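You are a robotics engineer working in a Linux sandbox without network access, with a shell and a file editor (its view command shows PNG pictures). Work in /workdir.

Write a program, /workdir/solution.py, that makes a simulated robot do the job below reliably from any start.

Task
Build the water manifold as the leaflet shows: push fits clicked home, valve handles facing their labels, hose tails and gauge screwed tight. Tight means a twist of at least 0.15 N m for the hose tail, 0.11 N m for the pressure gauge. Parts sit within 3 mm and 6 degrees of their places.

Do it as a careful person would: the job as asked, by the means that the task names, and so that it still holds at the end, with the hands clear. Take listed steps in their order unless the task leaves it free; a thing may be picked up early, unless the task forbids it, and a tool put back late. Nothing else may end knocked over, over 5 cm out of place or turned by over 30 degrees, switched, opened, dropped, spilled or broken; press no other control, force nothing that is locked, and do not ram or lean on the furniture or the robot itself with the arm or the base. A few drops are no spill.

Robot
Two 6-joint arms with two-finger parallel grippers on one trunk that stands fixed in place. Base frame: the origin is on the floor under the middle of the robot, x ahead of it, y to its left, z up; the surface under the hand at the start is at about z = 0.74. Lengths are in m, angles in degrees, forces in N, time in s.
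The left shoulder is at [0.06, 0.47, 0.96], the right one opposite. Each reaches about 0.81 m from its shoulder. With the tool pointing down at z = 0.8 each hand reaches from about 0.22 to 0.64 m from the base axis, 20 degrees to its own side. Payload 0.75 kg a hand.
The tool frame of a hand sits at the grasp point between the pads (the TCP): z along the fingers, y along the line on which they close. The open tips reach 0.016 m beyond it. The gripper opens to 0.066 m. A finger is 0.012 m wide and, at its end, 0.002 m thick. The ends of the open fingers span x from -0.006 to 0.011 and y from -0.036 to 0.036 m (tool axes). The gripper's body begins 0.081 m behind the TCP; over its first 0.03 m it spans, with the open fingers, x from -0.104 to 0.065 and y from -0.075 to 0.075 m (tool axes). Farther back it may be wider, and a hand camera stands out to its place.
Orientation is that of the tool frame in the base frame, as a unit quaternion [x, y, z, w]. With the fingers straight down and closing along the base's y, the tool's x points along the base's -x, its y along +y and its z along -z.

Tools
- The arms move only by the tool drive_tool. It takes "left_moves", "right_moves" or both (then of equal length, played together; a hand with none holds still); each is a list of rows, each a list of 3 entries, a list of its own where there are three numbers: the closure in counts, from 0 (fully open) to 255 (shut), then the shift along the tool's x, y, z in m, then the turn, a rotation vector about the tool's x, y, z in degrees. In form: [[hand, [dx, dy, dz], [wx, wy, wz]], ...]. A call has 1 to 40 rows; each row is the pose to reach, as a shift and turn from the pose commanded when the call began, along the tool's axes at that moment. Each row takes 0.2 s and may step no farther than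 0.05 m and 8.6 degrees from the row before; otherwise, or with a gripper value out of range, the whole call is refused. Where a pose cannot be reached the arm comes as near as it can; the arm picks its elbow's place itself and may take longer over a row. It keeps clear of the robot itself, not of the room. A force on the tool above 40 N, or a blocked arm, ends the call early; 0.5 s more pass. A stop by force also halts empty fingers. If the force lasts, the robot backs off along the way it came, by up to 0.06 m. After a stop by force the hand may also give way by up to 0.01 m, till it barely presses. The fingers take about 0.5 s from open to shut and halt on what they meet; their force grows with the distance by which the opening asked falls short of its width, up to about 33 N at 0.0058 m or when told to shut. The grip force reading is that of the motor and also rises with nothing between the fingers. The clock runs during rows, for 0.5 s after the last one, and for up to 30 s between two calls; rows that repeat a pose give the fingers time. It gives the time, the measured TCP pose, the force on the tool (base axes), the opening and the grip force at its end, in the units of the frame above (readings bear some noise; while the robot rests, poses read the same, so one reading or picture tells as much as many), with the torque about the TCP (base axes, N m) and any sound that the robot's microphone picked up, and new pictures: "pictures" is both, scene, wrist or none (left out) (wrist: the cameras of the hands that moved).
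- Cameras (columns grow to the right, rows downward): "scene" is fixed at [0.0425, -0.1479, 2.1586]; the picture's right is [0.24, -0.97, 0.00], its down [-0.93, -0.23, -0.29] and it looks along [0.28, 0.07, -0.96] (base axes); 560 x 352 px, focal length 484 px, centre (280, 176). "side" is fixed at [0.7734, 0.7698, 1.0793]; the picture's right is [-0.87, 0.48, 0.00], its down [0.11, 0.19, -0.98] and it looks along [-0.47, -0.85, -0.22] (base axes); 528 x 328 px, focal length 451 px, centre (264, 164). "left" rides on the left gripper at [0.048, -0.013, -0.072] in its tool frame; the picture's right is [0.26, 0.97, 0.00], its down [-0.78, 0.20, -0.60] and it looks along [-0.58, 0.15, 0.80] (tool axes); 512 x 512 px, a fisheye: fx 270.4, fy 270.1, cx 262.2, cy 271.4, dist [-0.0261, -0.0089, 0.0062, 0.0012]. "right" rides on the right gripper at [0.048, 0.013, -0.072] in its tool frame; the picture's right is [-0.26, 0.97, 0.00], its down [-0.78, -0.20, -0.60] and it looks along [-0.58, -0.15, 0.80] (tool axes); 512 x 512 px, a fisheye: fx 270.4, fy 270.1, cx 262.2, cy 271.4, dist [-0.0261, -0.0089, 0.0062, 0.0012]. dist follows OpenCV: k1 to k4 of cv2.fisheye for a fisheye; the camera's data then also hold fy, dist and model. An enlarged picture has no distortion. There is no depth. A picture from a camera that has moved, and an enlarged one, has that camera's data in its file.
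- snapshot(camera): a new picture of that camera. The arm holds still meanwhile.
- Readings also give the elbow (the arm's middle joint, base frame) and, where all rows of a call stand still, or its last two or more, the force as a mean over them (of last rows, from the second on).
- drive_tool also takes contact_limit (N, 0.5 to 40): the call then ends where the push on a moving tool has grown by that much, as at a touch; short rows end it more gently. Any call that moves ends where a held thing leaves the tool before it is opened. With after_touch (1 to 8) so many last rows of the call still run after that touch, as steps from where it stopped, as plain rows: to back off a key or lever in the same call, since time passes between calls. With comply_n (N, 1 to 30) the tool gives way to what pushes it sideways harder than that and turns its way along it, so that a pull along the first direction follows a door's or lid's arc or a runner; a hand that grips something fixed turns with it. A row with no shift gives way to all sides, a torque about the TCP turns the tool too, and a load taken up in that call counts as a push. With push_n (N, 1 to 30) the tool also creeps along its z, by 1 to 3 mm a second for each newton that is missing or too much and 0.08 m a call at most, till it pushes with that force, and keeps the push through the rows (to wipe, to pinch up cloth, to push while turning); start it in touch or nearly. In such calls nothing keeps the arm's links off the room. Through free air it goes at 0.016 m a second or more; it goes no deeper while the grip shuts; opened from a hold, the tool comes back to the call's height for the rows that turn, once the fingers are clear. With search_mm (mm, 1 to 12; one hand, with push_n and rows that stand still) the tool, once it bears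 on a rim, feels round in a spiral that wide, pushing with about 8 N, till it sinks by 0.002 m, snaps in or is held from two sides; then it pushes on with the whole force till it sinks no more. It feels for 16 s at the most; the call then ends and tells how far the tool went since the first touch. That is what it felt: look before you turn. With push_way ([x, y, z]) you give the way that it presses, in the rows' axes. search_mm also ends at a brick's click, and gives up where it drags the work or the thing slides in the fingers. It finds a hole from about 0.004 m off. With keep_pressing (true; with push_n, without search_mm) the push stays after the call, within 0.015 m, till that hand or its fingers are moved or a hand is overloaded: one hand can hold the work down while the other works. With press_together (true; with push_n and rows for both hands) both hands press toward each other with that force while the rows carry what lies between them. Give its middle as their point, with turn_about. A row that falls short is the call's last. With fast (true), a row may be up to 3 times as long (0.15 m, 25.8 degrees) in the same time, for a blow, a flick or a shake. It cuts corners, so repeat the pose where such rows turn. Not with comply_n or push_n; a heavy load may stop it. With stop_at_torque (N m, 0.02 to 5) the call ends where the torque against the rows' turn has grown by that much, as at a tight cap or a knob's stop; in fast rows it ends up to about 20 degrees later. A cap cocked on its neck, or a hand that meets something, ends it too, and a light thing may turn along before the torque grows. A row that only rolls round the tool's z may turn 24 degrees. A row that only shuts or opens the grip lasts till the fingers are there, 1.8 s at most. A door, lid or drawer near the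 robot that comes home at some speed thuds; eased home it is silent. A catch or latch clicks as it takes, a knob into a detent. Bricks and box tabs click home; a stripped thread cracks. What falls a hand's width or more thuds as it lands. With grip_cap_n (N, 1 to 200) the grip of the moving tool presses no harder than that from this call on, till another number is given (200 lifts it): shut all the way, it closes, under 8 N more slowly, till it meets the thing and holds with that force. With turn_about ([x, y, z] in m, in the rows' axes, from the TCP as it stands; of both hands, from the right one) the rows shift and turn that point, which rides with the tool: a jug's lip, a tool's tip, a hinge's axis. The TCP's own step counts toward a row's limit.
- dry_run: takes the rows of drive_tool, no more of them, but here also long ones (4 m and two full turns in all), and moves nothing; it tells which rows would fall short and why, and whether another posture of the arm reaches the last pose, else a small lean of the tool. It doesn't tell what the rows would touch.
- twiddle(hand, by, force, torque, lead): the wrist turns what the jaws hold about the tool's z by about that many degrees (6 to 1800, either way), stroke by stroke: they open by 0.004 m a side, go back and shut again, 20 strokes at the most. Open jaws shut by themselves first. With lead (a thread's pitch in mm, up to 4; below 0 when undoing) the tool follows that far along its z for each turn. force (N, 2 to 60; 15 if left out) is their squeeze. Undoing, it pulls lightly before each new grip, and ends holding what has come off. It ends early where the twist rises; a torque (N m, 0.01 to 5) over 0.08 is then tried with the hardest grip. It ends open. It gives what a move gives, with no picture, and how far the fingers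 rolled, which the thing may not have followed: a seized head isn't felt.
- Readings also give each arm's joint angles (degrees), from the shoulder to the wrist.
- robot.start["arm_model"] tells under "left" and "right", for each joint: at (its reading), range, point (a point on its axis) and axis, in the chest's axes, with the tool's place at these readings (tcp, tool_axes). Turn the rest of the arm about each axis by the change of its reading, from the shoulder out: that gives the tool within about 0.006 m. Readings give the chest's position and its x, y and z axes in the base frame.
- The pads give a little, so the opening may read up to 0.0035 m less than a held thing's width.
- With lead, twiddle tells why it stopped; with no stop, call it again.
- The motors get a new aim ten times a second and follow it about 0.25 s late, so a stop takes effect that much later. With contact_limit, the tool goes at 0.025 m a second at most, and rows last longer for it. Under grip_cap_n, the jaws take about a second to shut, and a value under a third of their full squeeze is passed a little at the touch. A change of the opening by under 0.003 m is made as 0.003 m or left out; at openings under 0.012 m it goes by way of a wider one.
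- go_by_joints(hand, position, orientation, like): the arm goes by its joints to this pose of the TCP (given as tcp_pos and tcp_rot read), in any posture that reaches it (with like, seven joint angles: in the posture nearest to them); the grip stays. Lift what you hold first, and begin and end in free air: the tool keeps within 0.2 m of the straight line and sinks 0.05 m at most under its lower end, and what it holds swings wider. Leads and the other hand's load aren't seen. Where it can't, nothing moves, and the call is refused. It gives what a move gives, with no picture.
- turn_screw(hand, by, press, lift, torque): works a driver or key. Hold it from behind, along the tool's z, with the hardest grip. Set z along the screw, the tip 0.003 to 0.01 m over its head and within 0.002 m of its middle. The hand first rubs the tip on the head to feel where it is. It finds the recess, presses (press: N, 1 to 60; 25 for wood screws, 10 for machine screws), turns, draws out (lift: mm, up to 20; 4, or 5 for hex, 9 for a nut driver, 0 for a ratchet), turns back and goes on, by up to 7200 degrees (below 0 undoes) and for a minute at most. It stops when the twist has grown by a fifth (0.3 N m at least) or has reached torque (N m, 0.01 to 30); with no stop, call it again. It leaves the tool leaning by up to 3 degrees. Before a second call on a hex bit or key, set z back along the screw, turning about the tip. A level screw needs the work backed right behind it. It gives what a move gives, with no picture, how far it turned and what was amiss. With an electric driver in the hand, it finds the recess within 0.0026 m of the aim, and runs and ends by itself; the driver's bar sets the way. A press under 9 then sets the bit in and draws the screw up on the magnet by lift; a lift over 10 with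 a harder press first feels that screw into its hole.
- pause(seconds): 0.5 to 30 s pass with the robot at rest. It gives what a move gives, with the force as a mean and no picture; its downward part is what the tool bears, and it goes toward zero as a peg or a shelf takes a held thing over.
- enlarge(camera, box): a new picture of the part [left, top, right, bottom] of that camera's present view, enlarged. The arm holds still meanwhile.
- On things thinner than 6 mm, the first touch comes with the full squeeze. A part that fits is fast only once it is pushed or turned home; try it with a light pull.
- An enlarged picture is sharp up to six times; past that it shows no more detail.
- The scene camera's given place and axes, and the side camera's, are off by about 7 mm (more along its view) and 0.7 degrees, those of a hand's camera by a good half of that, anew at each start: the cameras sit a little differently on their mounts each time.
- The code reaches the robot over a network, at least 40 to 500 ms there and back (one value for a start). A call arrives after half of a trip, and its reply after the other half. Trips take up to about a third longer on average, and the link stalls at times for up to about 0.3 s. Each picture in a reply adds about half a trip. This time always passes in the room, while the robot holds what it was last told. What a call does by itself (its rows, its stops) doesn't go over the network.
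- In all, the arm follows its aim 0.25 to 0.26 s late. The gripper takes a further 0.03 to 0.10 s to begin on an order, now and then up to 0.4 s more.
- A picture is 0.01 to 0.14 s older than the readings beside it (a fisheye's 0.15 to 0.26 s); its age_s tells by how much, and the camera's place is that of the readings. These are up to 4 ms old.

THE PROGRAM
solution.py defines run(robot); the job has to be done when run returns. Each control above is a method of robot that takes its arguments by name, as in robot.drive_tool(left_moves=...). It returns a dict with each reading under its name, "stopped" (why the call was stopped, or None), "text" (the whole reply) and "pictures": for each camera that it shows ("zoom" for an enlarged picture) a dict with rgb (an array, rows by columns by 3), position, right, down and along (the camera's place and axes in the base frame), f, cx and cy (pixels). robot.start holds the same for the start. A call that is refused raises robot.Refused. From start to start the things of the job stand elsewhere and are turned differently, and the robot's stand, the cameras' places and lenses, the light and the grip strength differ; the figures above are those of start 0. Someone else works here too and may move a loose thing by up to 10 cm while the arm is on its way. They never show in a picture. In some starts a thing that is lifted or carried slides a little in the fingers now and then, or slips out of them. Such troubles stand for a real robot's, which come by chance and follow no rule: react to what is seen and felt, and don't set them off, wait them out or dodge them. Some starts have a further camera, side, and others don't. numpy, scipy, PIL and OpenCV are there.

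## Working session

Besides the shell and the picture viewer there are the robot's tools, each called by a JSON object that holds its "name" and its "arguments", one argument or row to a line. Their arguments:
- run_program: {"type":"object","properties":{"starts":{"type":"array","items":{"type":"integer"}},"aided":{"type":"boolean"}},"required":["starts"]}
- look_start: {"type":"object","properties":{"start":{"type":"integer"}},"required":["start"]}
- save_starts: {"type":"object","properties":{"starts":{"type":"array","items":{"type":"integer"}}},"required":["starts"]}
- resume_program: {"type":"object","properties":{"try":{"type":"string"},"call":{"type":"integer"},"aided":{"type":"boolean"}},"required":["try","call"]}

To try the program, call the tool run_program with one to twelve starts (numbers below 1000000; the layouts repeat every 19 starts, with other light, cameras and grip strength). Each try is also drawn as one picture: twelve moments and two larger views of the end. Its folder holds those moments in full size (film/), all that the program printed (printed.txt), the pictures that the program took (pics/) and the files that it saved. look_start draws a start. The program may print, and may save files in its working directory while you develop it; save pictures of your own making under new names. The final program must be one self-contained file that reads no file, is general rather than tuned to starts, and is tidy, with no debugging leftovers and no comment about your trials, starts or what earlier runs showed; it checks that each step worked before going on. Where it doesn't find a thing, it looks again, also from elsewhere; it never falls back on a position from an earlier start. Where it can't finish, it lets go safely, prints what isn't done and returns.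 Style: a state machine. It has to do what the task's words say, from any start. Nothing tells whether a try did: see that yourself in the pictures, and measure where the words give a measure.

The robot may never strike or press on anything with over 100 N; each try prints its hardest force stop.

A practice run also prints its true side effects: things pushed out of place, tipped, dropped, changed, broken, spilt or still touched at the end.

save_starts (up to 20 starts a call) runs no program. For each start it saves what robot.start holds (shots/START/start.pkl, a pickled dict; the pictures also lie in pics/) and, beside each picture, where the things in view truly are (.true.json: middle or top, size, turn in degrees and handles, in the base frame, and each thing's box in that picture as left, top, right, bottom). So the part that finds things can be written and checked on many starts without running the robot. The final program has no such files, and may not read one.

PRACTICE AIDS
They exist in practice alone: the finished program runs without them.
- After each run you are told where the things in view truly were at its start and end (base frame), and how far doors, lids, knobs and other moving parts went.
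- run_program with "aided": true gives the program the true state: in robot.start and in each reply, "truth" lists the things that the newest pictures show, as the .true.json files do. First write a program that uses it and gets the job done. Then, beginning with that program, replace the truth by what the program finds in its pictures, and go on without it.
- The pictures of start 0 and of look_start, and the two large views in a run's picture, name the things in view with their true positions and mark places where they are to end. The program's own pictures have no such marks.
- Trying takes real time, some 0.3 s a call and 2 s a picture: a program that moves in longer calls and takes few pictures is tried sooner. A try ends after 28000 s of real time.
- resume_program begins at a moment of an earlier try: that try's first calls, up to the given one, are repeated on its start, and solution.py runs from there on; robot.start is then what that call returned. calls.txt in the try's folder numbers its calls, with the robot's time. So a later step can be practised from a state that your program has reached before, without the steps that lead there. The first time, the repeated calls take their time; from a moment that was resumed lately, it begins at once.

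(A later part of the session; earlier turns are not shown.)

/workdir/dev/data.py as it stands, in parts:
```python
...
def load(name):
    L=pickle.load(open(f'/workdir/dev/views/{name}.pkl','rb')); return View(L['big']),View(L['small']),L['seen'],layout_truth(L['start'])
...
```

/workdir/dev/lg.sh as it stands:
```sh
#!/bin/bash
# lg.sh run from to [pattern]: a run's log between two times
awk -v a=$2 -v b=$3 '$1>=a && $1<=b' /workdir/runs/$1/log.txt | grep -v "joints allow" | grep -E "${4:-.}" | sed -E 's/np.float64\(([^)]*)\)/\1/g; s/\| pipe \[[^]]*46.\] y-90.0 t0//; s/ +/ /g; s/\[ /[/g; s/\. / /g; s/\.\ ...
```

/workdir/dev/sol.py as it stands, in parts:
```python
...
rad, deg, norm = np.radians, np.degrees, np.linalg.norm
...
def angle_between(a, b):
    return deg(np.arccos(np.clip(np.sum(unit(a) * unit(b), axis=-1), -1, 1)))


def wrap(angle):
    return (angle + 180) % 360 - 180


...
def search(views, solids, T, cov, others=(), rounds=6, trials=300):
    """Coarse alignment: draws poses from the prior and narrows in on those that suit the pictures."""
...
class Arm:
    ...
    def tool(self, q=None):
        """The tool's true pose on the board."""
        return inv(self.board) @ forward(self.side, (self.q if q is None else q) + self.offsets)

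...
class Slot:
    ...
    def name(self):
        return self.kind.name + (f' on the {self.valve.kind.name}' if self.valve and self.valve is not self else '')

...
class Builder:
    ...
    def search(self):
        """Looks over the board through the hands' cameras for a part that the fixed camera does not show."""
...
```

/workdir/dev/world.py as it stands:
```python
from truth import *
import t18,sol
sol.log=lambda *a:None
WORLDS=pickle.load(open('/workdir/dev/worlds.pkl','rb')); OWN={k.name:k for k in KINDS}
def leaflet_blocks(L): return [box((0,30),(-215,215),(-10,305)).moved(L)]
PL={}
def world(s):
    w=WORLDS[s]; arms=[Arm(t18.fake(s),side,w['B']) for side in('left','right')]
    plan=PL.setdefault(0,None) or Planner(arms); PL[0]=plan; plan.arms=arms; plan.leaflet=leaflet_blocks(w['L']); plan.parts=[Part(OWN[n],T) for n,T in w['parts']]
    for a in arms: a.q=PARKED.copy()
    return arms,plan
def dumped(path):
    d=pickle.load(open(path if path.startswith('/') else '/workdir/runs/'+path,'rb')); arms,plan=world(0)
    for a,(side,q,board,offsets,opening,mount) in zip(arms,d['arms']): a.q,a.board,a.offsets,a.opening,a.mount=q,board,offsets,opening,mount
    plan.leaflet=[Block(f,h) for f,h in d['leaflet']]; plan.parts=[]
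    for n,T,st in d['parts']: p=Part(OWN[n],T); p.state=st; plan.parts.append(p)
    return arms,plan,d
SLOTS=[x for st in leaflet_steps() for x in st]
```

View /workdir/runs/028_start1/film.png

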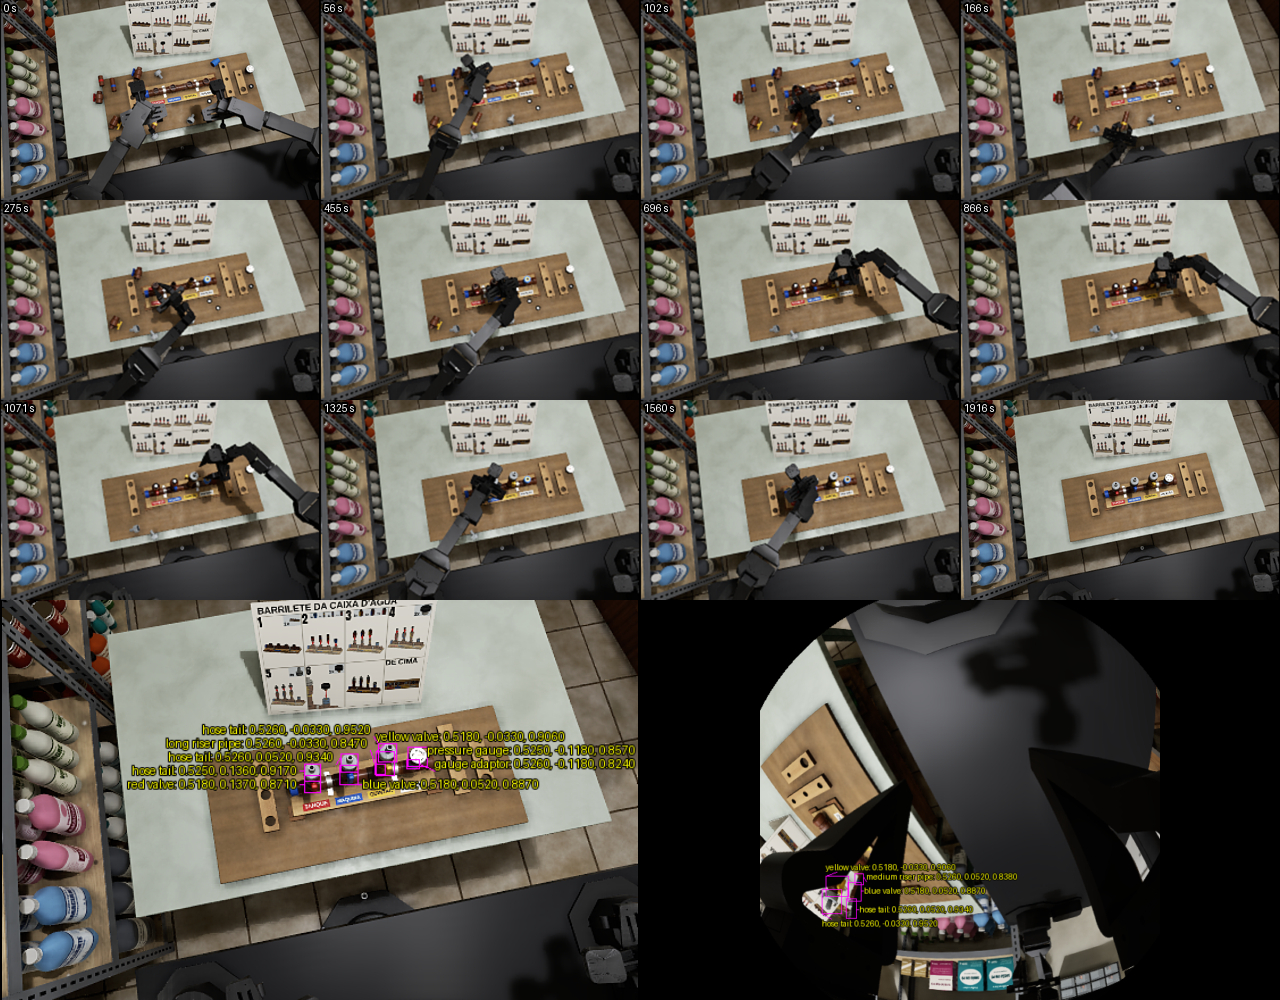

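```bash
cd /workdir; cat > dev/t45.py <<'E'
"""twist about the thread's axis at the end of slow strokes"""
from world import *
import sys,re
for run in sys.argv[1:]:
    d=f'/workdir/runs/{run}/'; L=open(d+'log.txt').read().splitlines(); calls=pickle.load(open(d+'calls.pkl','rb'))
    arms,plan=world(0); out=[]; rel=None; name=None
    for n,l in enumerate(L):
        if 'CHECKPOINT' in l:
            st=pickle.load(open(d+f'ck{l.split()[2]}.pkl','rb'))
            for a,v in zip(arms,st['arms']): vars(a).update(v)
        if '## take_thread' in l: name=l.split(None,3)[3].strip(); slot=next(s for s in SLOTS if s.name==name); print(*out); out=[run[4:],name[-12:]]; rel=None
        m=re.search(r'turned (\S+) of (\S+) F(\d+) (\w+) tz (\S+) (\S+)',l)
        if m and int(m[3])>2 and name:
            t=float(l.split()[0]); c=[c for c in calls if c[0]<=t+0.06][-1]; arm=arms[c[1]=='right']; T=arm.tool(c[3])
            tz=c[5][2]+np.cross(T[:3,3]-slot.goal[:3,3],c[4])[2]
            tr=next((x for x in L[n+1:n+3] if 'truth' in x),'')
            y=dict(re.findall(r'(valve|tail|gauge|adaptor) \[[^\]]*\] y(-?\d+)',tr)); adv=''
            if len(y)==2:
                top,low=int(y.get('tail',y.get('gauge'))),int(y.get('valve',y.get('adaptor')))
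                if rel: adv=f'a{wrap(rel[0]-rel[1]-top+low):.0f}s{wrap(rel[1]-low):.0f}'
                rel=top,low
            if int(m[3])>9 or m[4]=='True': out.append(f"[{-float(m[2]):.0f} {adv} {'STOP' if m[4]=='True' else f'{tz:.2f}'}]")
    print(*out)
E
cd dev; OMP_NUM_THREADS=1 python t45.py 028_start{1,3,4,7,9,11,14,16}
```

```text
start1 yellow valve [58 a21s5 STOP] [10 a0s1 0.41] [58 a-1s9 STOP] [10 a-1s7 0.22] [10 a-1s7 0.24] [10 a1s7 0.26] [10 a0s2 STOP] [10 a1s9 0.27] [10 a-1s2 STOP] [10 a0s4 0.25] [10 a1s8 0.24] [10 a0s0 STOP] [10 a0s9 0.22] [10 a0s9 0.27] [10 a0s4 0.28] [10 a-1s8 0.30] [10 a1s0 STOP] [10 a0s9 0.27] [10 a-1s9 0.27] [10 a1s0 STOP] [10 a0s1 STOP]
start1 e blue valve [58 a35s22 0.18] [10 a0s8 0.31] [10 a0s4 0.24] [10 a-1s1 STOP] [10 a0s4 STOP]
start1 he red valve [58 a17s40 0.17] [10 a0s2 STOP] [10 a-1s4 STOP]
start1 essure gauge [58 a21s4 STOP] [10 a1s9 0.28] [58 a-1s2 STOP] [10 a1s9 0.32] [10 a-1s9 0.29] [10 a1s1 STOP] [10 a-1s1 STOP]

start3 yellow valve [58 a58s0 0.02] [10 a10s0 0.11] [10 a11s0 0.09] [10 a8s0 0.08] [10 a10s0 0.12] [10 a10s0 0.08] [10 a9s0 0.09] [10 a6s2 0.26] [10 a0s1 STOP] [10 a0s8 0.25] [10 a0s9 0.26] [10 a0s1 STOP] [10 a0s2 0.23] [10 a0s2 0.14] [10 a0s4 0.24] [10 a0s1 STOP] [10 a0s5 STOP]
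start3 e blue valve [58 a17s1 STOP] [10 a0s5 0.24] [58 a0s3 STOP] [10 a1s0 STOP]
start3 he red valve [58 a21s1 STOP] [10 a0s0 0.11] [58 a0s2 STOP] [10 a-1s5 0.17] [58 a0s2 STOP] [10 a0s1 STOP]
start3 essure gauge [58 a18s2 STOP] [10 a1s4 STOP]

start4 yellow valve [58 a21s1 STOP] [10 a0s0 STOP]
start4 e blue valve [58 a15s16 STOP] [10 a0s9 0.25] [10 a1s8 0.26] [10 a0s6 0.30] [10 a-1s2 0.25] [10 a1s2 0.14] [10 a0s3 STOP] [10 a-1s9 0.24] [10 a0s9 0.27] [10 a0s1 STOP] [10 a0s4 0.20] [10 a1s1 0.22] [10 a-1s2 0.18] [10 a1s7 0.26] [10 a0s8 0.27] [10 a-1s9 0.26] [10 a1s0 STOP] [10 a-1s3 0.24] [10 a0s2 0.28] [10 a1s1 0.11] [10 a0s1 STOP] [10 a-1s4 STOP]
start4 he red valve [58 a21s2 STOP] [10 a-1s9 0.23] [58 a1s1 STOP] [10 a-1s3 0.25] [10 a1s1 0.24] [10 a-1s3 0.11] [10 a1s4 STOP] [10 a0s4 STOP]
start4 essure gauge [58 a7s0 STOP] [10 a7s2 0.30] [58 a6s52 0.26] [10 a-1s1 STOP] [10 a1s0 STOP]

start7 yellow valve [58 a16s0 STOP] [10 a1s2 STOP]
start7 e blue valve [58 a18s6 STOP] [10 a1s8 0.21] [58 a0s3 STOP] [10 a0s1 STOP]
start7 he red valve [58 a34s23 0.22] [10 a0s1 STOP] [10 a1s9 0.31] [10 a0s1 STOP] [10 a-1s2 STOP]
start7 essure gauge [58 a33s4 STOP] [10 a0s0 STOP]

start9 yellow valve [58 a16s2 STOP] [10 a0s2 STOP]
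start9 e blue valve [58 a21s4 STOP] [10 a0s3 0.15] [58 a-1s1 STOP] [10 a1s2 STOP]
start9 he red valve [58 a22s0 STOP] [10 a-1s9 0.27] [58 a0s1 STOP] [10 a0s0 STOP]
start9 essure gauge [58 a18s39 0.32] [10 a0s1 STOP] [10 a0s1 STOP]

start11 yellow valve [58 a19s2 STOP] [10 a0s1 STOP]
start11 e blue valve [58 a18s37 STOP] [10 a0s10 0.27] [10 a-1s7 0.26] [10 a0s2 STOP] [10 a1s8 0.22] [10 a0s1 STOP] [10 a0s9 0.23] [10 a-1s2 STOP] [10 a1s7 0.31] [10 a-1s8 0.20] [10 a0s3 STOP] [10 a0s1 STOP]
start11 he red valve [58 a17s40 0.16] [10 a0s1 STOP] [10 a0s9 0.22] [10 a0s3 STOP] [10 a0s1 STOP]
start11 essure gauge [58 a20s2 STOP] [10 a0s1 STOP]

start14 yellow valve [58 a38s0 STOP] [10 a0s0 STOP]
start14 e blue valve [58 a31s26 0.25] [10 a0s8 0.26] [10 a1s8 0.24] [10 a0s9 0.28] [10 a0s4 0.27] [10 a0s4 STOP] [10 a-1s7 STOP]
start14 he red valve [58 a18s6 STOP] [10 a1s7 0.23] [58 a1s3 STOP] [10 a0s9 0.23] [10 a0s3 STOP] [10 a0s6 0.23] [10 a0s2 STOP] [10 a0s8 0.23] [10 a0s9 0.25] [10 a0s2 STOP] [10 a-1s8 0.17] [10 a0s8 0.22] [10 a0s8 0.17] [10 a0s9 0.21] [10 a0s1 STOP] [10 a0s4 STOP]
start14 essure gauge [58 a5s1 STOP] [10 a8s1 0.31] [58 a4s54 0.30] [10 a0s1 STOP] [10 a0s1 STOP]

start16 yellow valve [58 a32s5 STOP] [10 a1s3 STOP]
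start16 e blue valve [58 a15s1 STOP] [10 a1s3 STOP]
start16 he red valve [58 a21s0 STOP] [10 a0s1 STOP]
start16 essure gauge [58 a19s37 0.25] [10 a-1s9 0.32] [10 a1s1 STOP] [10 a0s0 STOP]
```

```bash
cd /workdir; cat > dev/t46.py <<'E'
"""raw twist at the end of 10 degree strokes and of the empty swings back"""
from world import *
import sys,re
for run in sys.argv[1:]:
    d=f'/workdir/runs/{run}/'; L=open(d+'log.txt').read().splitlines(); calls=pickle.load(open(d+'calls.pkl','rb'))
    arms,plan=world(0); out=[]; name=None
    def flush():
        if out: o=np.array(out); print(run[4:],name[-12:],len(o),'fwd',o[:,0].round(2),'back',o[:,1].mean().round(3),o[:,1].std().round(3),'Fxy',o[:,2].mean().round(1),'lean',o[0,3].round())
        out.clear()
    for n,l in enumerate(L):
        if 'CHECKPOINT' in l:
            st=pickle.load(open(d+f'ck{l.split()[2]}.pkl','rb'))
            for a,v in zip(arms,st['arms']): vars(a).update(v)
        if '## take_thread' in l: flush(); name=l.split(None,3)[3].strip(); slot=next(s for s in SLOTS if s.name==name)
        m=re.search(r'turned (\S+) of -10.0 F(\d+) False',l)
        if m and int(m[2])>9:
            t=float(l.split()[0]); i=[i for i,c in enumerate(calls) if c[0]<=t+0.06][-1]; r=[]
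            for c in calls[i],calls[i+3]:
                arm=arms[c[1]=='right']; T=arm.tool(c[3]); r.append(c[5][2]+np.cross(T[:3,3]-slot.goal[:3,3],c[4])[2])
            out.append(r+[norm(calls[i][4][:2]),angle_between(T[:3,2],[0,0,-1])])
    flush()
E
cd dev; OMP_NUM_THREADS=1 python t46.py 028_start{1,3,4,7,9,11,14,16}; cat x8.py; cat EXP.py; cat RESUME
```

```text
start1 yellow valve 13 fwd [0.41 0.22 0.24 0.26 0.27 0.25 0.24 0.22 0.27 0.28 0.3  0.27 0.27] back -0.096 0.025 Fxy 7.6 lean 40.0
start1 e blue valve 2 fwd [0.31 0.24] back -0.048 0.036 Fxy 9.4 lean 40.0
start1 essure gauge 3 fwd [0.28 0.32 0.29] back -0.056 0.013 Fxy 3.6 lean 30.0
start3 yellow valve 12 fwd [0.11 0.09 0.08 0.12 0.08 0.09 0.26 0.25 0.26 0.23 0.14 0.24] back -0.059 0.014 Fxy 6.4 lean 40.0
start3 e blue valve 1 fwd [0.24] back 0.011 0.0 Fxy 7.2 lean 30.0
start3 he red valve 2 fwd [0.11 0.17] back -0.096 0.011 Fxy 1.4 lean 0.0
start4 e blue valve 16 fwd [0.25 0.26 0.3  0.25 0.14 0.24 0.27 0.2  0.22 0.18 0.26 0.27 0.26 0.24 0.28 0.11] back -0.07 0.018 Fxy 6.9 lean 40.0
start4 he red valve 4 fwd [0.23 0.25 0.24 0.11] back -0.059 0.018 Fxy 6.8 lean 30.0
start4 essure gauge 1 fwd [0.3] back -0.087 0.0 Fxy 4.8 lean 30.0
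start7 e blue valve 1 fwd [0.21] back -0.098 0.0 Fxy 7.0 lean 40.0
start7 he red valve 1 fwd [0.31] back -0.028 0.0 Fxy 5.5 lean 30.0
start9 e blue valve 1 fwd [0.15] back -0.053 0.0 Fxy 7.7 lean 30.0
start9 he red valve 1 fwd [0.27] back 0.001 0.0 Fxy 4.3 lean 15.0
start11 e blue valve 6 fwd [0.27 0.26 0.22 0.23 0.31 0.2 ] back -0.077 0.013 Fxy 7.1 lean 39.0
start11 he red valve 1 fwd [0.22] back -0.101 0.0 Fxy 5.6 lean 30.0
start14 e blue valve 4 fwd [0.26 0.24 0.28 0.27] back -0.066 0.025 Fxy 5.3 lean 40.0
start14 he red valve 9 fwd [0.23 0.23 0.23 0.23 0.25 0.17 0.22 0.17 0.21] back -0.054 0.019 Fxy 5.7 lean 30.0
start14 essure gauge 1 fwd [0.31] back -0.077 0.0 Fxy 3.4 lean 66.0
start16 essure gauge 1 fwd [0.32] back -0.053 0.0 Fxy 5.3 lean 30.0
def setup(robot,run='024_start0',ck=11,t_now=634.2,t_a=621.2,t_b=626.7,side='right',valve=2):
    robot=Counted(robot); b=resumed(robot,f'/workdir/runs/{run}/ck{ck}.pkl'); arm=[a for a in b.arms if a.side==side][0]
    C=pickle.load(open(f'/workdir/runs/{run}/calls.pkl','rb')); at=lambda t:min(range(len(C)),key=lambda k:abs(C[k][0]-t))
    arm.command=C[at(t_now)+1][2]
    other=[a for a in b.arms if a is not arm][0]; other.at_rest()
    D=arm.tool(C[at(t_b)][3])@inv(arm.tool(C[at(t_a)][3])); xy=np.linalg.solve(np.eye(2)-D[:2,:2],D[:2,3])
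    slot=[s for s in b.slots if s.kind is TAIL and s.valve.kind is VALVES[valve]][0]
    log('axis',xy*1000,slot.goal[:3,3]*1000,'lag',(arm.command-arm.q).round(2),arm.opening)
    return b,arm,slot,Stroke(arm,shift(*xy,slot.goal[2,3]),arm.tool(),0.036,arm.opening,-150)
def tr(arm):
    out={}
    for x in arm.reply.get('truth') or []:
        c=apply(inv(DEV['B']),x['centre'])
        if norm(c[:2]-DEV['xy'])<0.02 and 'manifold' not in x['name']: out[x['name'].split()[-1]]=x
    if 'tail' in out and 'valve' in out:
        v,t=out['valve']['yaw']+90,out['tail']['yaw']+90; d=v-t
        DEV['rel']+=(d-DEV.get('prev',d)+180)%360-180; DEV['prev']=d
        return f"rel {DEV['rel']:.0f} valve {wrap(v):.0f} t{out['valve']['tilt']}"
    return 'unseen'
def steps(b,stroke,angles,force):
    H,arm=b.hands,stroke.arm; H.clasp(arm,TAIL,stroke.width); a=0
    for share in (0.5,1) if force>10 else ():
        stroke=stroke._replace(tool=shift(z=-0.5*MM)@stroke.tool); H.swing(stroke,0,0,hold=1,wrench=H.bearing_down(arm,stroke.axis,share*force))
    for e in angles:
        got=H.swing(stroke,a,e,pace=1.5,wrench=H.bearing_down(arm,stroke.axis,force),pictures='wrist',hold=1); a=e
        log(f'F{force} to {e} got {got:.1f} lag {got-e:.1f} tz {arm.torque[2]:.2f} F {arm.force.round(0)}',tr(arm))
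    H.ease(arm); arm.grip(stroke.opening,200,hold=1); H.swing(stroke,a,0,pictures='wrist'); log('released',tr(arm))
def run(robot):
    try:
        b,arm,slot,stroke=setup(robot); DEV['xy']=slot.goal[:2,3]; DEV['rel']=1071
        arm.send([arm.command],pictures='wrist'); log(tr(arm))
        exec(open('/workdir/dev/EXP.py').read(),globals(),locals())
    except Exception: log(traceback.format_exc()); print(traceback.format_exc()[-900:])
H,plan=b.hands,b.plan; left=b.arms[0]; valve=slot.valve.part
H.park=lambda *a:None
blocks=[]
for a in (0,-30,-60,-90):
    T=stroke.axis@rz(a)@inv(stroke.axis)@stroke.tool
    for g in HAND:
        c=g[:,:3].mean(0); pts=g if len(g)<8 else g[::3]
        for x,y,z,r,j in pts:
            blocks.append(drum(-r*1000,r*1000,r*1000).moved(shift(*apply(T,[x,y+j*stroke.opening/2,z]))))
log(len(blocks),'blocks')
plan.leaflet=plan.leaflet+blocks
grips=plan.grips[valve.kind]; valve.T=slot.valve.goal
cost,joints,opening=(t[0] for t in plan.grip_costs(left,valve.kind,[valve.T],plan.obstacles(valve,slot.part,slot.below.part),grips.usable&(grips.lean[:,None]<100),ways=(backed_off,)))
total=cost+grips.cost; key=np.unravel_index(total.argmin(),total.shape); log('hold',total[key],grips.lean[key[0]],grips.width[key[0]],AZIMUTHS[key[1]],joints[key])
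tool=valve.T@grips.poses[key]; op=float(opening[key])
H.approach(left,tool,joints[key].astype(float),op)
moved=H.see_manifold(left,H.look(left),valve.middle)[0]
H.reach(left,moved@tool)
hold=lambda H=H,left=left,valve=valve,w=grips.width[key[0]]: H.clasp(left,valve.kind,w)
free=lambda left=left,op=op: left.grip(op,200,hold=1)
def one(angle,force,H=H,stroke=stroke,arm=arm,**o):
    t,s=H.wrench_on(stroke,TAIL,angle,force,**o); H.swing(stroke,t,0,pictures='wrist'); log('   ->',o,tr(arm))
def undo(H=H,stroke=stroke,arm=arm):
    H.clasp(arm,TAIL,stroke.width); a=0; out=[]
    for e in (0.5,1,1.5,2,2.5,3,3.5,4,5,6,8,10,12,15):
        got=H.swing(stroke,a,e,pace=1.5,wrench=np.zeros(6)); a=e; out.append(f'{e-got:.1f}/{arm.torque[2]:.2f}')
    arm.grip(stroke.opening,200,hold=1); H.swing(stroke,a,0,pictures='wrist'); log('UNDO',' '.join(out),tr(arm))
one(-45,3); hold(); undo(); free()
one(-45,3,pace=1.2,stop_at_torque=0.09); hold(); undo(); free()
one(-25,30,pace=1.0,stop_at_torque=0.18); one(-8,30,pace=0.5,stop_at_torque=0.18); hold(); undo()
one(-25,3,pace=1.0,stop_at_torque=0.4); undo(); free()
one(-25,30,pace=1.0,stop_at_torque=0.18)
for th in (0.2,0.22,0.24): one(-6,30,pace=0.5,stop_at_torque=th)
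for th in (0.22,0.25,0.28): one(-6,38,pace=0.5,stop_at_torque=th)
for th in (0.12,0.14,0.16): one(-6,3,pace=0.5,stop_at_torque=th)cat: RESUME: No such file or directory
```

```bash
cd /workdir; cat runs/027_start0/log.txt | cut -c1-260 | tail -50
```

```text
 635.4 axis [ 11.65  -43.393] [ 12.  -42.5 188.4] lag [ 0.04 -0.38 -0.79  0.33  0.13  0.1 ] 0.052
 637.2 rel 1071 valve -1 t1
 637.2 172 blocks
 637.2 hold 1.227861112735549 85.0 0.039 345.0 [  66.654   58.034   61.508 -108.84    53.844  -58.506]
 643.8     look left refine 0.76 523 [ 1.1  1.1 -0.2] [0.7 0.  0. ]
 643.8     shift 0.65 924 [ 0.3 -0.1  0.4]
 647.2    reach miss [ 0.3  0.2 -0.2] lean 85.0 [  67.   58.   61. -108.   54.  -59.]
 651.1   turned -44.8 of -45.0 F3 False tz -0.06 -0.01 Fz 0 1 [-0.9 -0.2 -0.9] [-0.1 -0.  -0. ] 0.0348
 655.1    -> {} rel 1116 valve -1 t1
 672.6 UNDO 0.2/-0.08 0.1/-0.16 0.0/-0.06 -0.0/-0.07 -0.2/-0.08 -0.1/-0.06 0.1/-0.07 -0.1/-0.11 -0.2/-0.07 -0.2/-0.05 0.2/-0.08 0.3/-0.11 -0.0/-0.11 0.2/-0.09 rel 1101 valve -1 t1
 682.5   turned -31.4 of -45.0 F3 True tz -0.08 -0.16 Fz -1 0 [-1.6  0.8  0.8] [ 0.2 -0.2  0. ] 0.0348
 685.3    -> {'pace': 1.2, 'stop_at_torque': 0.09} rel 1130 valve -3 t0
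 702.8 UNDO -0.6/0.14 -0.3/-0.20 -0.1/-0.28 -0.1/-0.29 0.0/-0.32 0.1/-0.31 0.0/-0.25 0.0/-0.06 0.1/-0.26 -0.2/-0.17 -0.4/-0.10 -0.0/-0.14 -0.2/-0.08 -0.6/-0.12 rel 1121 valve -3 t0
 712.8   turned -8.3 of -25.0 F30 True tz -0.07 -0.18 Fz 18 -1 [-2.   0.1  0.2] [-0.2 -1.1 -0. ] 0.0348
 715.0    -> {'pace': 1.0, 'stop_at_torque': 0.18} rel 1129 valve -4 t0
 720.7   turned -0.4 of -8.0 F30 True tz -0.15 0.02 Fz 7 1 [-1.1 -0.1 -1.7] [-0.2 -0.7 -0. ] 0.0344
 722.7    -> {'pace': 0.5, 'stop_at_torque': 0.18} rel 1129 valve -5 t0
 740.7 UNDO -0.1/-0.12 0.3/-0.10 -0.0/-0.06 0.2/-0.12 0.3/-0.16 0.2/-0.18 0.4/-0.31 0.3/-0.30 0.3/-0.13 0.3/-0.17 0.2/-0.13 0.4/-0.10 0.5/-0.16 -0.1/-0.12 rel 1115 valve -5 t0
 750.1   turned -22.4 of -25.0 F3 True tz 0.03 -0.12 Fz 0 1 [-1.4  0.2 -1.9] [ 0.3 -1.2  0. ] 0.034
 752.7    -> {'pace': 1.0, 'stop_at_torque': 0.4} rel 1128 valve -5 t1
 769.6 UNDO -0.7/-0.08 -0.4/-0.03 -0.6/-0.06 -0.5/-0.10 -0.7/-0.14 -0.3/-0.12 0.1/-0.10 -0.3/-0.09 -0.4/-0.21 0.1/-0.28 0.2/-0.22 0.3/-0.21 0.6/-0.10 0.6/-0.37 rel 1121 valve -5 t1
 777.0   turned -8.5 of -25.0 F30 True tz 0.03 -0.16 Fz 15 -1 [-1.2 -0.3 -0.8] [-0.5 -1.  -0. ] 0.0348
 779.2    -> {'pace': 1.0, 'stop_at_torque': 0.18} rel 1128 valve -6 t0
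 786.8   turned -4.1 of -6.0 F30 False tz -0.06 0.30 Fz 15 15 [-1.  -0.3 -1.7] [-0.3 -0.8 -0. ] 0.0344
 789.6    -> {'pace': 0.5, 'stop_at_torque': 0.2} rel 1129 valve -10 t0
 798.4   turned -4.0 of -6.0 F30 False tz 0.07 0.22 Fz 15 13 [-2.   0.8 -2. ] [-0.5 -0.7 -0. ] 0.034
 801.1    -> {'pace': 0.5, 'stop_at_torque': 0.22} rel 1129 valve -15 t0
 810.0   turned -4.2 of -6.0 F30 False tz 0.03 0.32 Fz 16 16 [-0.4 -0.7 -0.4] [-0.2 -1.1 -0. ] 0.034
 812.9    -> {'pace': 0.5, 'stop_at_torque': 0.24} rel 1129 valve -19 t0
 819.3   turned -4.1 of -6.0 F38 False tz 0.00 0.32 Fz 17 17 [-0.7 -1.1 -1.2] [-0.6 -1.3 -0. ] 0.034
 822.2    -> {'pace': 0.5, 'stop_at_torque': 0.22} rel 1129 valve -20 t0
 828.7   turned -4.4 of -6.0 F38 False tz 0.00 0.30 Fz 17 16 [-1.5  0.1 -0.5] [-0.3 -1.4 -0. ] 0.034
 831.5    -> {'pace': 0.5, 'stop_at_torque': 0.25} rel 1128 valve -21 t0
 837.9   turned -4.3 of -6.0 F38 False tz 0.01 0.25 Fz 17 18 [-1.4 -0.2 -0.7] [-0.7 -1.1 -0. ] 0.034
 840.7    -> {'pace': 0.5, 'stop_at_torque': 0.28} rel 1129 valve -21 t0
 843.0   turned 0.1 of -6.0 F3 True tz -0.01 -0.09 Fz 0 -4 [-0.3 -0.6  1.3] [ 0.1  0.1 -0. ] 0.0344
 845.1    -> {'pace': 0.5, 'stop_at_torque': 0.12} rel 1129 valve -21 t1
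 848.3   turned -1.1 of -6.0 F3 True tz -0.03 0.05 Fz 0 0 [-0.3  0.3 -1.1] [-0.2  0.2  0. ] 0.0344
 850.1    -> {'pace': 0.5, 'stop_at_torque': 0.14} rel 1129 valve -21 t1
 856.6   turned -4.8 of -6.0 F3 False tz 0.07 0.19 Fz 2 3 [-1.1  0.5 -2.2] [-0.1 -0.4 -0. ] 0.0344
 859.4    -> {'pace': 0.5, 'stop_at_torque': 0.16} rel 1129 valve -25 t0
```

```bash
cd /workdir; for s in 0 1 3 4 7 9 11 13 14 16; do echo == $s; grep -E "dropping|standing strainer|pick strainer" runs/028_start$s/log.txt | sed -E 's/ +/ /g; s/\[ /[/g; s/ T \[.*//; s/width 0.024//' | cut -c1-120 | paste - - - | cut -c1-250; done
```

```text
== 0
 404.4 ## pick strainer washer on the red valve	 418.3 pick strainer washer right  0.0192 2.3	 436.4 dropping [0.4 1.1 0.6] [0.1 -0.1 0.2] F [5.6 8. -1.9]
 439.4 standing strainer washer [0.25, 0.23, 0.2, 0.2, 0.28, 0.45, 0.88, 0.88, 0.21] True 0 [2. 2.9 6.3] [28. 17.3 -131.	 443.9 ## pick strainer washer on the red valve	 463.6 pick strainer washer left  0.0224 1.5
 469.1 ## pick strainer washer on the red valve	 485.1 pick strainer washer right  0.02 3.8	 506.8 dropping [0.4 1.7 6.1] [0.3 -0.9 0.7] F [1.1 4. 13.4]
 510.5 standing strainer washer [0.51, 0.26, 0.18, 0.24, 0.16, 0.22, 0.21, 0.26, 0.25] False 0 [0.8 -1. 1.3] [-0.5 -1. 0	 510.5 ## pick strainer washer on the blue valve	 524.0 pick strainer washer right  0.0192 3.8
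 545.9 dropping [1.2 1.6 1.7] [-0.4 -0.4 0.1] F [2.6 3.9 0.9]	 548.9 standing strainer washer [0.78] True 0 [-0.9 0. 1. ] [-0.7 -1.3 1.6] 2.85	 548.9 ## pick strainer washer on the yellow valve
 578.8 ## pick strainer washer on the yellow valve	 852.3 ## pick strainer washer on the yellow valve	
== 1
 548.3 ## pick strainer washer on the red valve	 562.2 pick strainer washer left  0.0195 3.9	 580.9 dropping [0.3 -0.5 1.1] [-0. -0.3 -0.2] F [6.1 -5.8 -0.8]
 583.9 standing strainer washer [0.7] True 0 [-0.5 0. 1.7] [-0.1 -0.1 1.6] 2.76	 583.9 ## pick strainer washer on the blue valve	 595.9 pick strainer washer left  0.0206 2.7
 613.4 dropping [-0.2 -0.7 0.6] [-0.1 -0.2 -0.1] F [3.2 -2. -0. ]	 616.4 standing strainer washer [0.71] True 0 [-0.3 0.4 1.6] [-0.1 -0.1 1.9] 2.82	 616.4 ## pick strainer washer on the yellow valve
 630.0 pick strainer washer right  0.0203 2.2	 647.0 dropping [0.1 -0.2 -0.2] [0.2 0.2 0.1] F [-2. -2.1 1.5]	 650.1 standing strainer washer [0.76] True 0 [0.4 -0.7 0.8] [-1. -0.3 -0.2] 4.92
== 3
 477.3 ## pick strainer washer on the red valve	 490.0 pick strainer washer left  0.0195 3.4	 508.2 dropping [0.5 -0.4 0.3] [-0.2 -0.2 -0.1] F [-0.7 -0.2 1.6]
 511.4 standing strainer washer [0.8] True 0 [-0.7 1. 1.1] [0.5 0.6 0.2] 4.99	 511.4 ## pick strainer washer on the blue valve	 527.6 pick strainer washer right  0.0202 3.0
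 546.3 ## pick strainer washer on the blue valve	 562.7 pick strainer washer left  0.0197 3.1	 581.0 dropping [0. -0.5 0.5] [-0.1 0.1 -0.2] F [0.3 -0.1 2.2]
 584.5 standing strainer washer [0.84] True 0 [-0.2 0.3 1.2] [0.3 0.3 -0.1] 4.98	 584.5 ## pick strainer washer on the yellow valve	 599.6 pick strainer washer right  0.0195 3.3
 606.8 ## pick strainer washer on the yellow valve	 626.5 pick strainer washer right  0.0203 3.2	 650.4 dropping [0. -0.2 0.4] [-0.1 -0.5 0.2] F [0.4 0.8 4.6]
 653.8 standing strainer washer [0.58, 0.35, 0.39, 0.35, 0.35, 0.66, 0.66, 0.38, 0.29] True 0 [-0.3 -0.2 0.6] [1. -0.9 -		
== 4
 437.1 ## pick strainer washer on the red valve	 451.6 pick strainer washer right  0.0192 3.9	 462.9 ## pick strainer washer on the red valve
 478.7 pick strainer washer right  0.0173 4.9	 496.3 ## pick strainer washer on the red valve	 509.7 pick strainer washer left  0.0198 1.6
 521.9 dropping [0.3 0. -0.4] [-0.2 -0.1 0.3] F [1.1 -1.2 1.3]	 524.9 standing strainer washer [0.77] True 0 [1.1 0.2 1.2] [0.4 -0.3 -0. ] 5.0	 524.9 ## pick strainer washer on the blue valve
 538.8 pick strainer washer right  0.0195 2.9	 557.2 dropping [-0.4 -0.5 0.9] [-0.3 -0.3 0.4] F [4.3 3.7 -1.4]	 560.2 standing strainer washer [0.7] True 0 [-1.3 -0.7 1.5] [-0.3 0.2 1. ] 2.46
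 560.2 ## pick strainer washer on the yellow valve	 572.9 pick strainer washer right  0.0195 2.9	 591.0 dropping [-0.7 -0.6 -0.8] [-0.1 -0. 0.1] F [-4.3 -3.7 -0.9]
 594.1 standing strainer washer [0.79] True 0 [-0.8 -0.5 1.1] [-0.5 -0.2 0.1] 4.92		
== 7
 408.4 ## pick strainer washer on the red valve	 423.9 pick strainer washer left  0.0194 2.4	 440.6 dropping [-1.5 2.2 -3.5] [-0. 0.1 0.2] F [0.2 0.4 7.5]
 443.6 standing strainer washer [0.75] True 0 [0.3 1.1 1.3] [-1.2 1.5 0.1] 4.94	 443.6 ## pick strainer washer on the blue valve	 456.6 pick strainer washer right  0.0184 4.0
 467.5 ## pick strainer washer on the blue valve	 481.3 pick strainer washer right  0.02 3.3	 498.1 dropping [-0. 1.6 1.9] [0.2 -0.2 0.1] F [3.8 5.7 -1.3]
 501.1 standing strainer washer [0.57, 0.3, 0.29, 0.23, 0.27, 0.24, 0.22, 0.22, 0.16] True 0 [0.4 0. 1.1] [0. -0.5 -2.1]	 501.1 ## pick strainer washer on the yellow valve	 512.0 pick strainer washer right  0.0196 2.9
 528.3 dropping [-0.1 -0.7 -0.5] [-0.2 -0.1 -0.2] F [7. 5.1 0.6]	 531.3 standing strainer washer [0.87] True 0 [-0.1 -1.1 0.8] [-0.1 0.4 -0.2] 4.94	
== 9
 449.4 ## pick strainer washer on the red valve	 462.9 pick strainer washer left  0.0199 3.2	 478.8 dropping [1. 0.9 -0.2] [-0.2 -0.2 0.1] F [5.2 -1.2 -0.3]
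 481.7 standing strainer washer [0.85] True 0 [0.2 0.9 1.3] [0.1 -0.4 0.1] 4.99	 481.7 ## pick strainer washer on the blue valve	 493.6 ## pick strainer washer on the blue valve
 509.7 ## pick strainer washer on the blue valve	 524.2 pick strainer washer right  0.0194 3.5	 544.6 dropping [0.7 0.4 1. ] [0.3 -0.1 0. ] F [-1.2 -0.9 -1.7]
 547.6 standing strainer washer [0.64] True 0 [0.4 -0.3 1.4] [1. -1. -0.1] 2.12	 547.6 ## pick strainer washer on the yellow valve	 559.0 pick strainer washer right  0.0197 3.8
 576.4 dropping [0. 0.5 0.8] [0. -0.5 0.3] F [1.3 2. 4. ]	 579.8 standing strainer washer [0.33, 0.35, 0.23, 0.15, 0.29, 0.46, 0.84, 0.84, 0.38] True 0 [1.5 1.9 5.4] [23.2 5.7 -9	 585.3 ## pick strainer washer on the yellow valve
 598.9 pick strainer washer right  0.0233 5.9	 618.2 ## pick strainer washer on the yellow valve	 631.0 pick strainer washer right  0.018 4.0
 652.9 dropping [-0.2 0.5 -0.3] [-0.4 -0.5 0.4] F [0.1 1.1 6.2]	 656.7 standing strainer washer [0.56, 0.24, 0.29, 0.17, 0.25, 0.19, 0.23, 0.21, 0.15] True 0 [-0.6 -0.3 0.8] [-0.5 0.4 	
== 11
 448.7 ## pick strainer washer on the red valve	 464.1 pick strainer washer right  0.0206 2.0	 487.4 dropping [-0.5 0.4 0.4] [-0. -0.5 0.3] F [-2.8 -3.4 0.3]
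 490.7 standing strainer washer [0.65] True 0 [-1.6 -0.8 2.3] [0.3 -0.8 -0.4] 2.12	 490.7 ## pick strainer washer on the blue valve	 505.8 pick strainer washer right  0.02 3.4
 528.0 dropping [0.1 1.7 1.7] [-0. -0.3 -0.1] F [4.1 6.3 -0.4]	 531.2 standing strainer washer [0.79] True 0 [-0.6 0.7 1.2] [0. 0.3 1. ] 3.22	 531.2 ## pick strainer washer on the yellow valve
 545.3 pick strainer washer right  0.0195 3.9	 562.9 dropping [0.7 -0.3 0. ] [0.2 -0.1 -0. ] F [1.8 2.2 1.9]	 566.1 standing strainer washer [0.84] True 0 [-0. -0.3 0.8] [-0.1 0.2 -0.1] 4.99
== 13
 424.9 ## pick strainer washer on the red valve	 439.2 pick strainer washer left  0.0196 3.6	 455.8 dropping [-0.2 -0.3 0.9] [0.1 -0.5 -0.3] F [-0.5 0.2 6.5]
 458.9 standing strainer washer [0.45, 0.31, 0.26, 0.28, 0.4, 0.68, 0.31, 0.31, 0.23] True 0 [5.9 -1. 9. ] [-53.4 7.8 17	 463.6 ## pick strainer washer on the red valve	 479.0 pick strainer washer left  0.0235 5.0
 499.5 dropping [-0.6 0. -1.2] [-0. -0.2 -0.1] F [5.2 -4. -0.9]	 502.6 standing strainer washer [0.81] True 0 [-0.6 0. 0.6] [0. -0. 0.3] 4.98	 502.6 ## pick strainer washer on the blue valve
 517.0 pick strainer washer right  0.0181 5.3	 528.7 ## pick strainer washer on the blue valve	 546.2 pick strainer washer right  0.0181 3.5
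 563.3 dropping [-1.4 0.5 -0.9] [-0.2 -0.4 0.3] F [-0.8 -0.6 5.6]	 566.4 standing strainer washer [0.53, 0.31, 0.3, 0.15, 0.3, 0.66, 0.66, 0.35, 0.25] True 0 [6.2 2.3 9.3] [52.7 17.4 -17	 571.4 ## pick strainer washer on the blue valve
 586.2 ## pick strainer washer on the yellow valve	 597.9 ## pick strainer washer on the yellow valve	 632.7 ## pick strainer washer on the yellow valve
 648.7 pick strainer washer right  0.0193 3.3	 669.0 dropping [-0.5 0.2 0.1] [-0.3 -0.2 0.4] F [2.1 2.3 2.1]	 672.1 standing strainer washer [0.93] True 0 [-0.5 -0.5 0.2] [0.1 -0.9 -0. ] 5.0
 689.8 ## pick strainer washer on the blue valve	 727.6 ## pick strainer washer on the blue valve	 809.3 ## pick strainer washer on the blue valve
 839.8 ## pick strainer washer on the blue valve		
== 14
 487.6 ## pick strainer washer on the red valve	 500.9 pick strainer washer left  0.0196 3.1	 518.7 dropping [0.6 0.5 -0.2] [-0.3 -0. 0.2] F [4.3 -1.6 0.8]
 521.8 standing strainer washer [0.85] True 0 [0.7 0.4 1.1] [0.3 0.5 -0. ] 4.87	 521.8 ## pick strainer washer on the blue valve	 535.0 pick strainer washer left  0.0207 2.1
 549.6 dropping [-2. 0. -1.9] [-0. 0.2 -0.1] F [1.9 -0.3 -2. ]	 552.6 standing strainer washer [0.82] True 0 [-1. -0.3 1. ] [0.3 -0.3 1.9] 3.58	 552.6 ## pick strainer washer on the yellow valve
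 563.0 ## pick strainer washer on the yellow valve	 576.5 pick strainer washer right  0.0202 2.7	 591.6 dropping [1.1 -0.1 2.3] [0.5 -0.5 -0.1] F [-1.4 -2.4 0.5]
 594.7 standing strainer washer [0.6, 0.21, 0.18, 0.18, 0.3, 0.2, 0.31, 0.26, 0.21] True 0 [-0.3 0.6 1.2] [-0.4 -0.9 -0.		
== 16
 553.9 ## pick strainer washer on the red valve	 565.8 pick strainer washer left  0.019 3.0	 579.3 dropping [0.1 -0.2 -1.1] [-0.3 -0.1 -0.2] F [6.8 -2.7 -0.9]
 582.7 standing strainer washer [0.88] True 0 [1.2 0.2 1.4] [-0.7 0.1 -0.1] 5.0	 582.7 ## pick strainer washer on the blue valve	 596.0 pick strainer washer left  0.019 2.4
 609.6 dropping [-0.4 0.6 0.4] [-0.2 0.2 0.2] F [0.5 0.3 4.6]	 612.6 standing strainer washer [0.33, 0.33, 0.37, 0.74, 0.47, 0.35, 0.32, 0.14, 0.16] True 0 [0.8 -2.5 5.4] [-20.3 13. 	 616.9 ## pick strainer washer on the blue valve
 635.4 pick strainer washer left  0.0197 1.5	 650.0 dropping [0.2 -1.2 2. ] [-0.1 -0.1 -0. ] F [-3.1 3.1 -3.3]	 653.8 standing strainer washer [0.9] True 0 [-0.5 0.1 1.1] [0.7 0.1 -0.2] 4.9
 653.8 ## pick strainer washer on the yellow valve	 667.2 pick strainer washer right  0.0195 3.7	 682.1 dropping [0.6 -0.6 -0.8] [0.1 -0. -0. ] F [-6. -6.2 1.7]
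 685.9 standing strainer washer [0.55, 0.34, 0.22, 0.15, 0.26, 0.25, 0.24, 0.2, 0.23] True 0 [1.1 -0.5 0.8] [0.4 -0.3 0.		
```

```bash
cd /workdir; bash dev/lg.sh 028_start13 0 3000 | awk '/pick strainer/{n++} n>=1' | sed -n 1,120p | grep -v "look \|path" | cut -c1-150
```

```text
 424.9 ## pick strainer washer on the red valve
 431.5 locate strainer washer [(1.15, 0.7)] 0.45 [-1.3 1.8 0.8] [-1.6 -1.3 -0 ]
 431.5 truth | washer [-104 -173 21] y-89 t0 mine [-106 -171 22]
 436.9 reach miss [-1.1 -0.9 0.8] lean 52.0 [66 65 51 -50 23 65]
 439.2 pick strainer washer left width 0.024 0.0196 3.6
 440.9 held strainer washer 0.59 249 [1.4 -0.6 -2.5] [0.4 -0.3 -0.2]
 440.9 held strainer washer 0.59 248 [1.5 -0.6 -2.6] [0.4 -0.3 -0.2]
 440.9 ## drop_in strainer washer on the red valve
 449.3 held strainer washer 0.73 161 [0.1 0.1 -0.2] [-0.1 0.1 0.1]
 449.3 shift 0.87 1368 [-0.5 0.1 0.4]
 449.3 carrier 0.75 [-0 -0]
 452.2 offered [0 0.5 5.3] [-0 0.1 0.1] F [-2.3 1.1 1.1] T [0.05 -0.01 0.09]
 453.3 lowered [1 -0.1 4.1] [-0.1 -0.4 -0.1] F [-0.6 0.9 4.2] T [0.05 0.02 0.11]
 455.8 dropping [-0.2 -0.3 0.9] [0.1 -0.5 -0.3] F [-0.5 0.2 6.5] T [0.05 -0.06 0.08]
 458.9 ## check_fit strainer washer on the red valve
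 458.9 shift 0.83 1325 [-0.2 0.1 0.3]
 458.9 standing strainer washer [0.45, 0.31, 0.26, 0.28, 0.4, 0.68, 0.31, 0.31, 0.23] True 0 [5.9 -1 9 ] [-53.4 7.8 171.5] 6.76
 458.9 truth | washer [12 127 167] y-54 t35 | valve [4 127 130] y3 t0 mine [12 128 160]
 458.9 TROUBLE it does not sit in its place
 458.9 ## recover strainer washer on the red valve
 461.4 ## survey strainer washer on the red valve
 463.6 board [0.51 0.01] [0.1 -0.1 0 ] [0 0 0]
 463.6 survey 14 missing []
 463.6 ## choose strainer washer on the red valve
 463.6 == leg strainer washer 5.0 left True [13 127 167] [12 128 157]
 463.6 ## pick strainer washer on the red valve
 472.2 locate strainer washer [(0.9, 0.58)] 0.42 [-0.1 -0.2 0.5] [4.6 -0.8 -6.8]
 472.2 again [(0.92, 0.6), (0.7, 0.35), (0.68, 0.36)] 0.42 [-0.1 -0.1 0.7] [4.6 -0.9 -6.6]
 472.2 truth | washer [12 127 167] y-54 t35 | valve [4 127 130] y3 t0 mine [13 127 168]
 476.2 reach miss [-0.6 0.9 -0.5] lean 5.0 [37 45 46 -3 85 -147]
 479.0 pick strainer washer left width 0.024 0.0235 5.0
 480.7 held strainer washer 0.49 332 [-0.3 0.2 -2 ] [-0.4 -2.4 0.2]
 480.7 held strainer washer 0.49 330 [-0.3 0.2 -2 ] [-0.4 -2.4 0.2]
 480.7 ## drop_in strainer washer on the red valve
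 491.1 held strainer washer 0.6 306 [0 -0 -0.1] [-0 0.3 0 ]
 491.1 held strainer washer 0.6 306 [0 -0 -0.1] [-0 0.3 0 ]
 491.1 shift 0.84 1890 [-0.3 0.3 0.5]
 491.1 carrier 0.79 [0.1 -0 ]
 495.8 offered [-0.7 -1.1 4.2] [0.1 -0.1 -0.2] F [3.4 -3.5 0 ] T [0.06 0.08 0.03]
 496.8 lowered [-0.3 -1 0.6] [0.2 -0 -0.2] F [-1.5 1.3 1.5] T [0.09 0.09 0.06]
 499.5 dropping [-0.6 0 -1.2] [-0 -0.2 -0.1] F [5.2 -4 -0.9] T [-0.03 0.02 0.03]
 502.6 ## check_fit strainer washer on the red valve
 502.6 shift 0.89 1659 [-0.3 0.2 0.2]
 502.6 standing strainer washer [0.81] True 0 [-0.6 0 0.6] [0 -0 0.3] 4.98
 502.6 truth | washer [11 127 161] y128 t0 | valve [4 127 130] y3 t0 mine [12 128 160]
 502.6 ## choose strainer washer on the red valve
 502.6 CHECKPOINT 8 call 352
 502.6 == leg strainer washer 5.4 right True [-117 -361 21] [12 42 174]
 502.6 ## pick strainer washer on the blue valve
 510.5 locate strainer washer [(1.23, 0.71), (0.26, 0.21)] 0.52 [0.3 -0.9 0.1] [0.1 0 0 ]
 510.5 truth | washer [-117 -361 21] y142 t0 mine [-117 -362 21]
 514.2 reach miss [0.6 0.5 -0.7] lean 41.0 [-4 29 123 61 51 -141]
 517.0 pick strainer washer right width 0.024 0.0181 5.3
 518.6 held strainer washer 0.54 257 [-0.6 0.1 0.8] [0.5 -2.3 -0.3]
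 518.6 held strainer washer 0.52 260 [-1 0 1.8] [0.1 -2.9 -0.2]
 518.6 ## drop_in strainer washer on the blue valve
 518.6 TROUBLE the strainer washer cannot be held at its place
 518.6 ## recover strainer washer on the blue valve
 522.8 set down [0.5 -0.1 0.3] [-4.8 -0.4 5.2]
 525.9 ## survey strainer washer on the blue valve
 528.7 board [0.51 0.01] [0 -0 0] [0 0 -0]
 528.7 survey 14 missing []
 528.7 ## choose strainer washer on the blue valve
 528.7 == leg strainer washer 5.6 right True [-117 -360 21] [12 42 174]
 528.7 ## pick strainer washer on the blue valve
 540.2 locate strainer washer [(0.93, 0.7)] 0.22 [-0.2 3.6 1.2] [-5.1 1 0.1]
 540.2 truth | washer [-117 -361 21] y147 t0 mine [-117 -357 22]
 544.0 reach miss [-0.8 -0 0.1] lean 60.0 [41 49 91 -38 90 152]
 546.2 pick strainer washer right width 0.024 0.0181 3.5
 548.1 held strainer washer 0.85 104 [1.7 0.4 -1.5] [0 0.6 -0.3]
 548.1 ## drop_in strainer washer on the blue valve
 557.2 held strainer washer 0.47 160 [0.3 0.6 -1.7] [-0.5 -8.3 0.2]
 557.2 held strainer washer 0.49 159 [0.5 0.8 -2.2] [-0.1 -8.4 -0.3]
 557.2 shift 0.77 1269 [-0.6 -0.5 0.6]
 557.2 carrier 0.69 [0.3 0.1]
 559.4 offered [-0.3 -0 7.8] [-0.2 -0.3 0.2] F [-4.4 -7 0.5] T [0.07 -0.07 0.08]
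 560.7 lowered [1.5 1.4 7.3] [0.5 -0.9 0.3] F [0.6 1.5 6.6] T [-0.07 0.02 -0.11]
 563.3 dropping [-1.4 0.5 -0.9] [-0.2 -0.4 0.3] F [-0.8 -0.6 5.6] T [-0.03 -0.03 -0.02]
 566.4 ## check_fit strainer washer on the blue valve
 566.4 shift 0.81 1302 [-0.2 -0.5 0 ]
 566.4 standing strainer washer [0.53, 0.31, 0.3, 0.15, 0.3, 0.66, 0.66, 0.35, 0.25] True 0 [6.2 2.3 9.3] [52.7 17.4 -170.7] 4.72
 566.4 truth | washer [13 43 185] y266 t36 | valve [4 42 148] y2 t1 mine [12 42 177]
 566.4 TROUBLE it does not sit in its place
 566.4 ## recover strainer washer on the blue valve
 568.9 ## survey strainer washer on the blue valve
 571.4 board [0.51 0.01] [0 0.1 0 ] [0 0 0]
 571.4 survey 14 missing []
 571.4 ## choose strainer washer on the blue valve
 571.4 == leg strainer washer 6.9 left True [13 43 184] [12 42 174]
 571.4 ## pick strainer washer on the blue valve
 581.9 locate strainer washer [(0.15, 0.74)] -0.49 [0.5 0.4 0.1] [-9.9 -4.1 15.4]
 581.9 TROUBLE the strainer washer is not where it was seen
 581.9 ## recover strainer washer on the blue valve
 583.6 ## survey strainer washer on the blue valve
 586.2 board [0.51 0.01] [-0 0 0] [0 0 0]
 586.2 survey 13 missing ['strainer washer']
 586.2 ## choose strainer washer on the blue valve
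 586.2 == leg strainer washer 22.8 right True [155 -166 12] [12 -42 192]
 586.2 ## pick strainer washer on the yellow valve
 597.9 locate strainer washer [(0.74, 0.61), (0.57, 0.42)] 0.22 [-1.8 -0.9 -0.8] [-0.4 10.5 -4.4]
```

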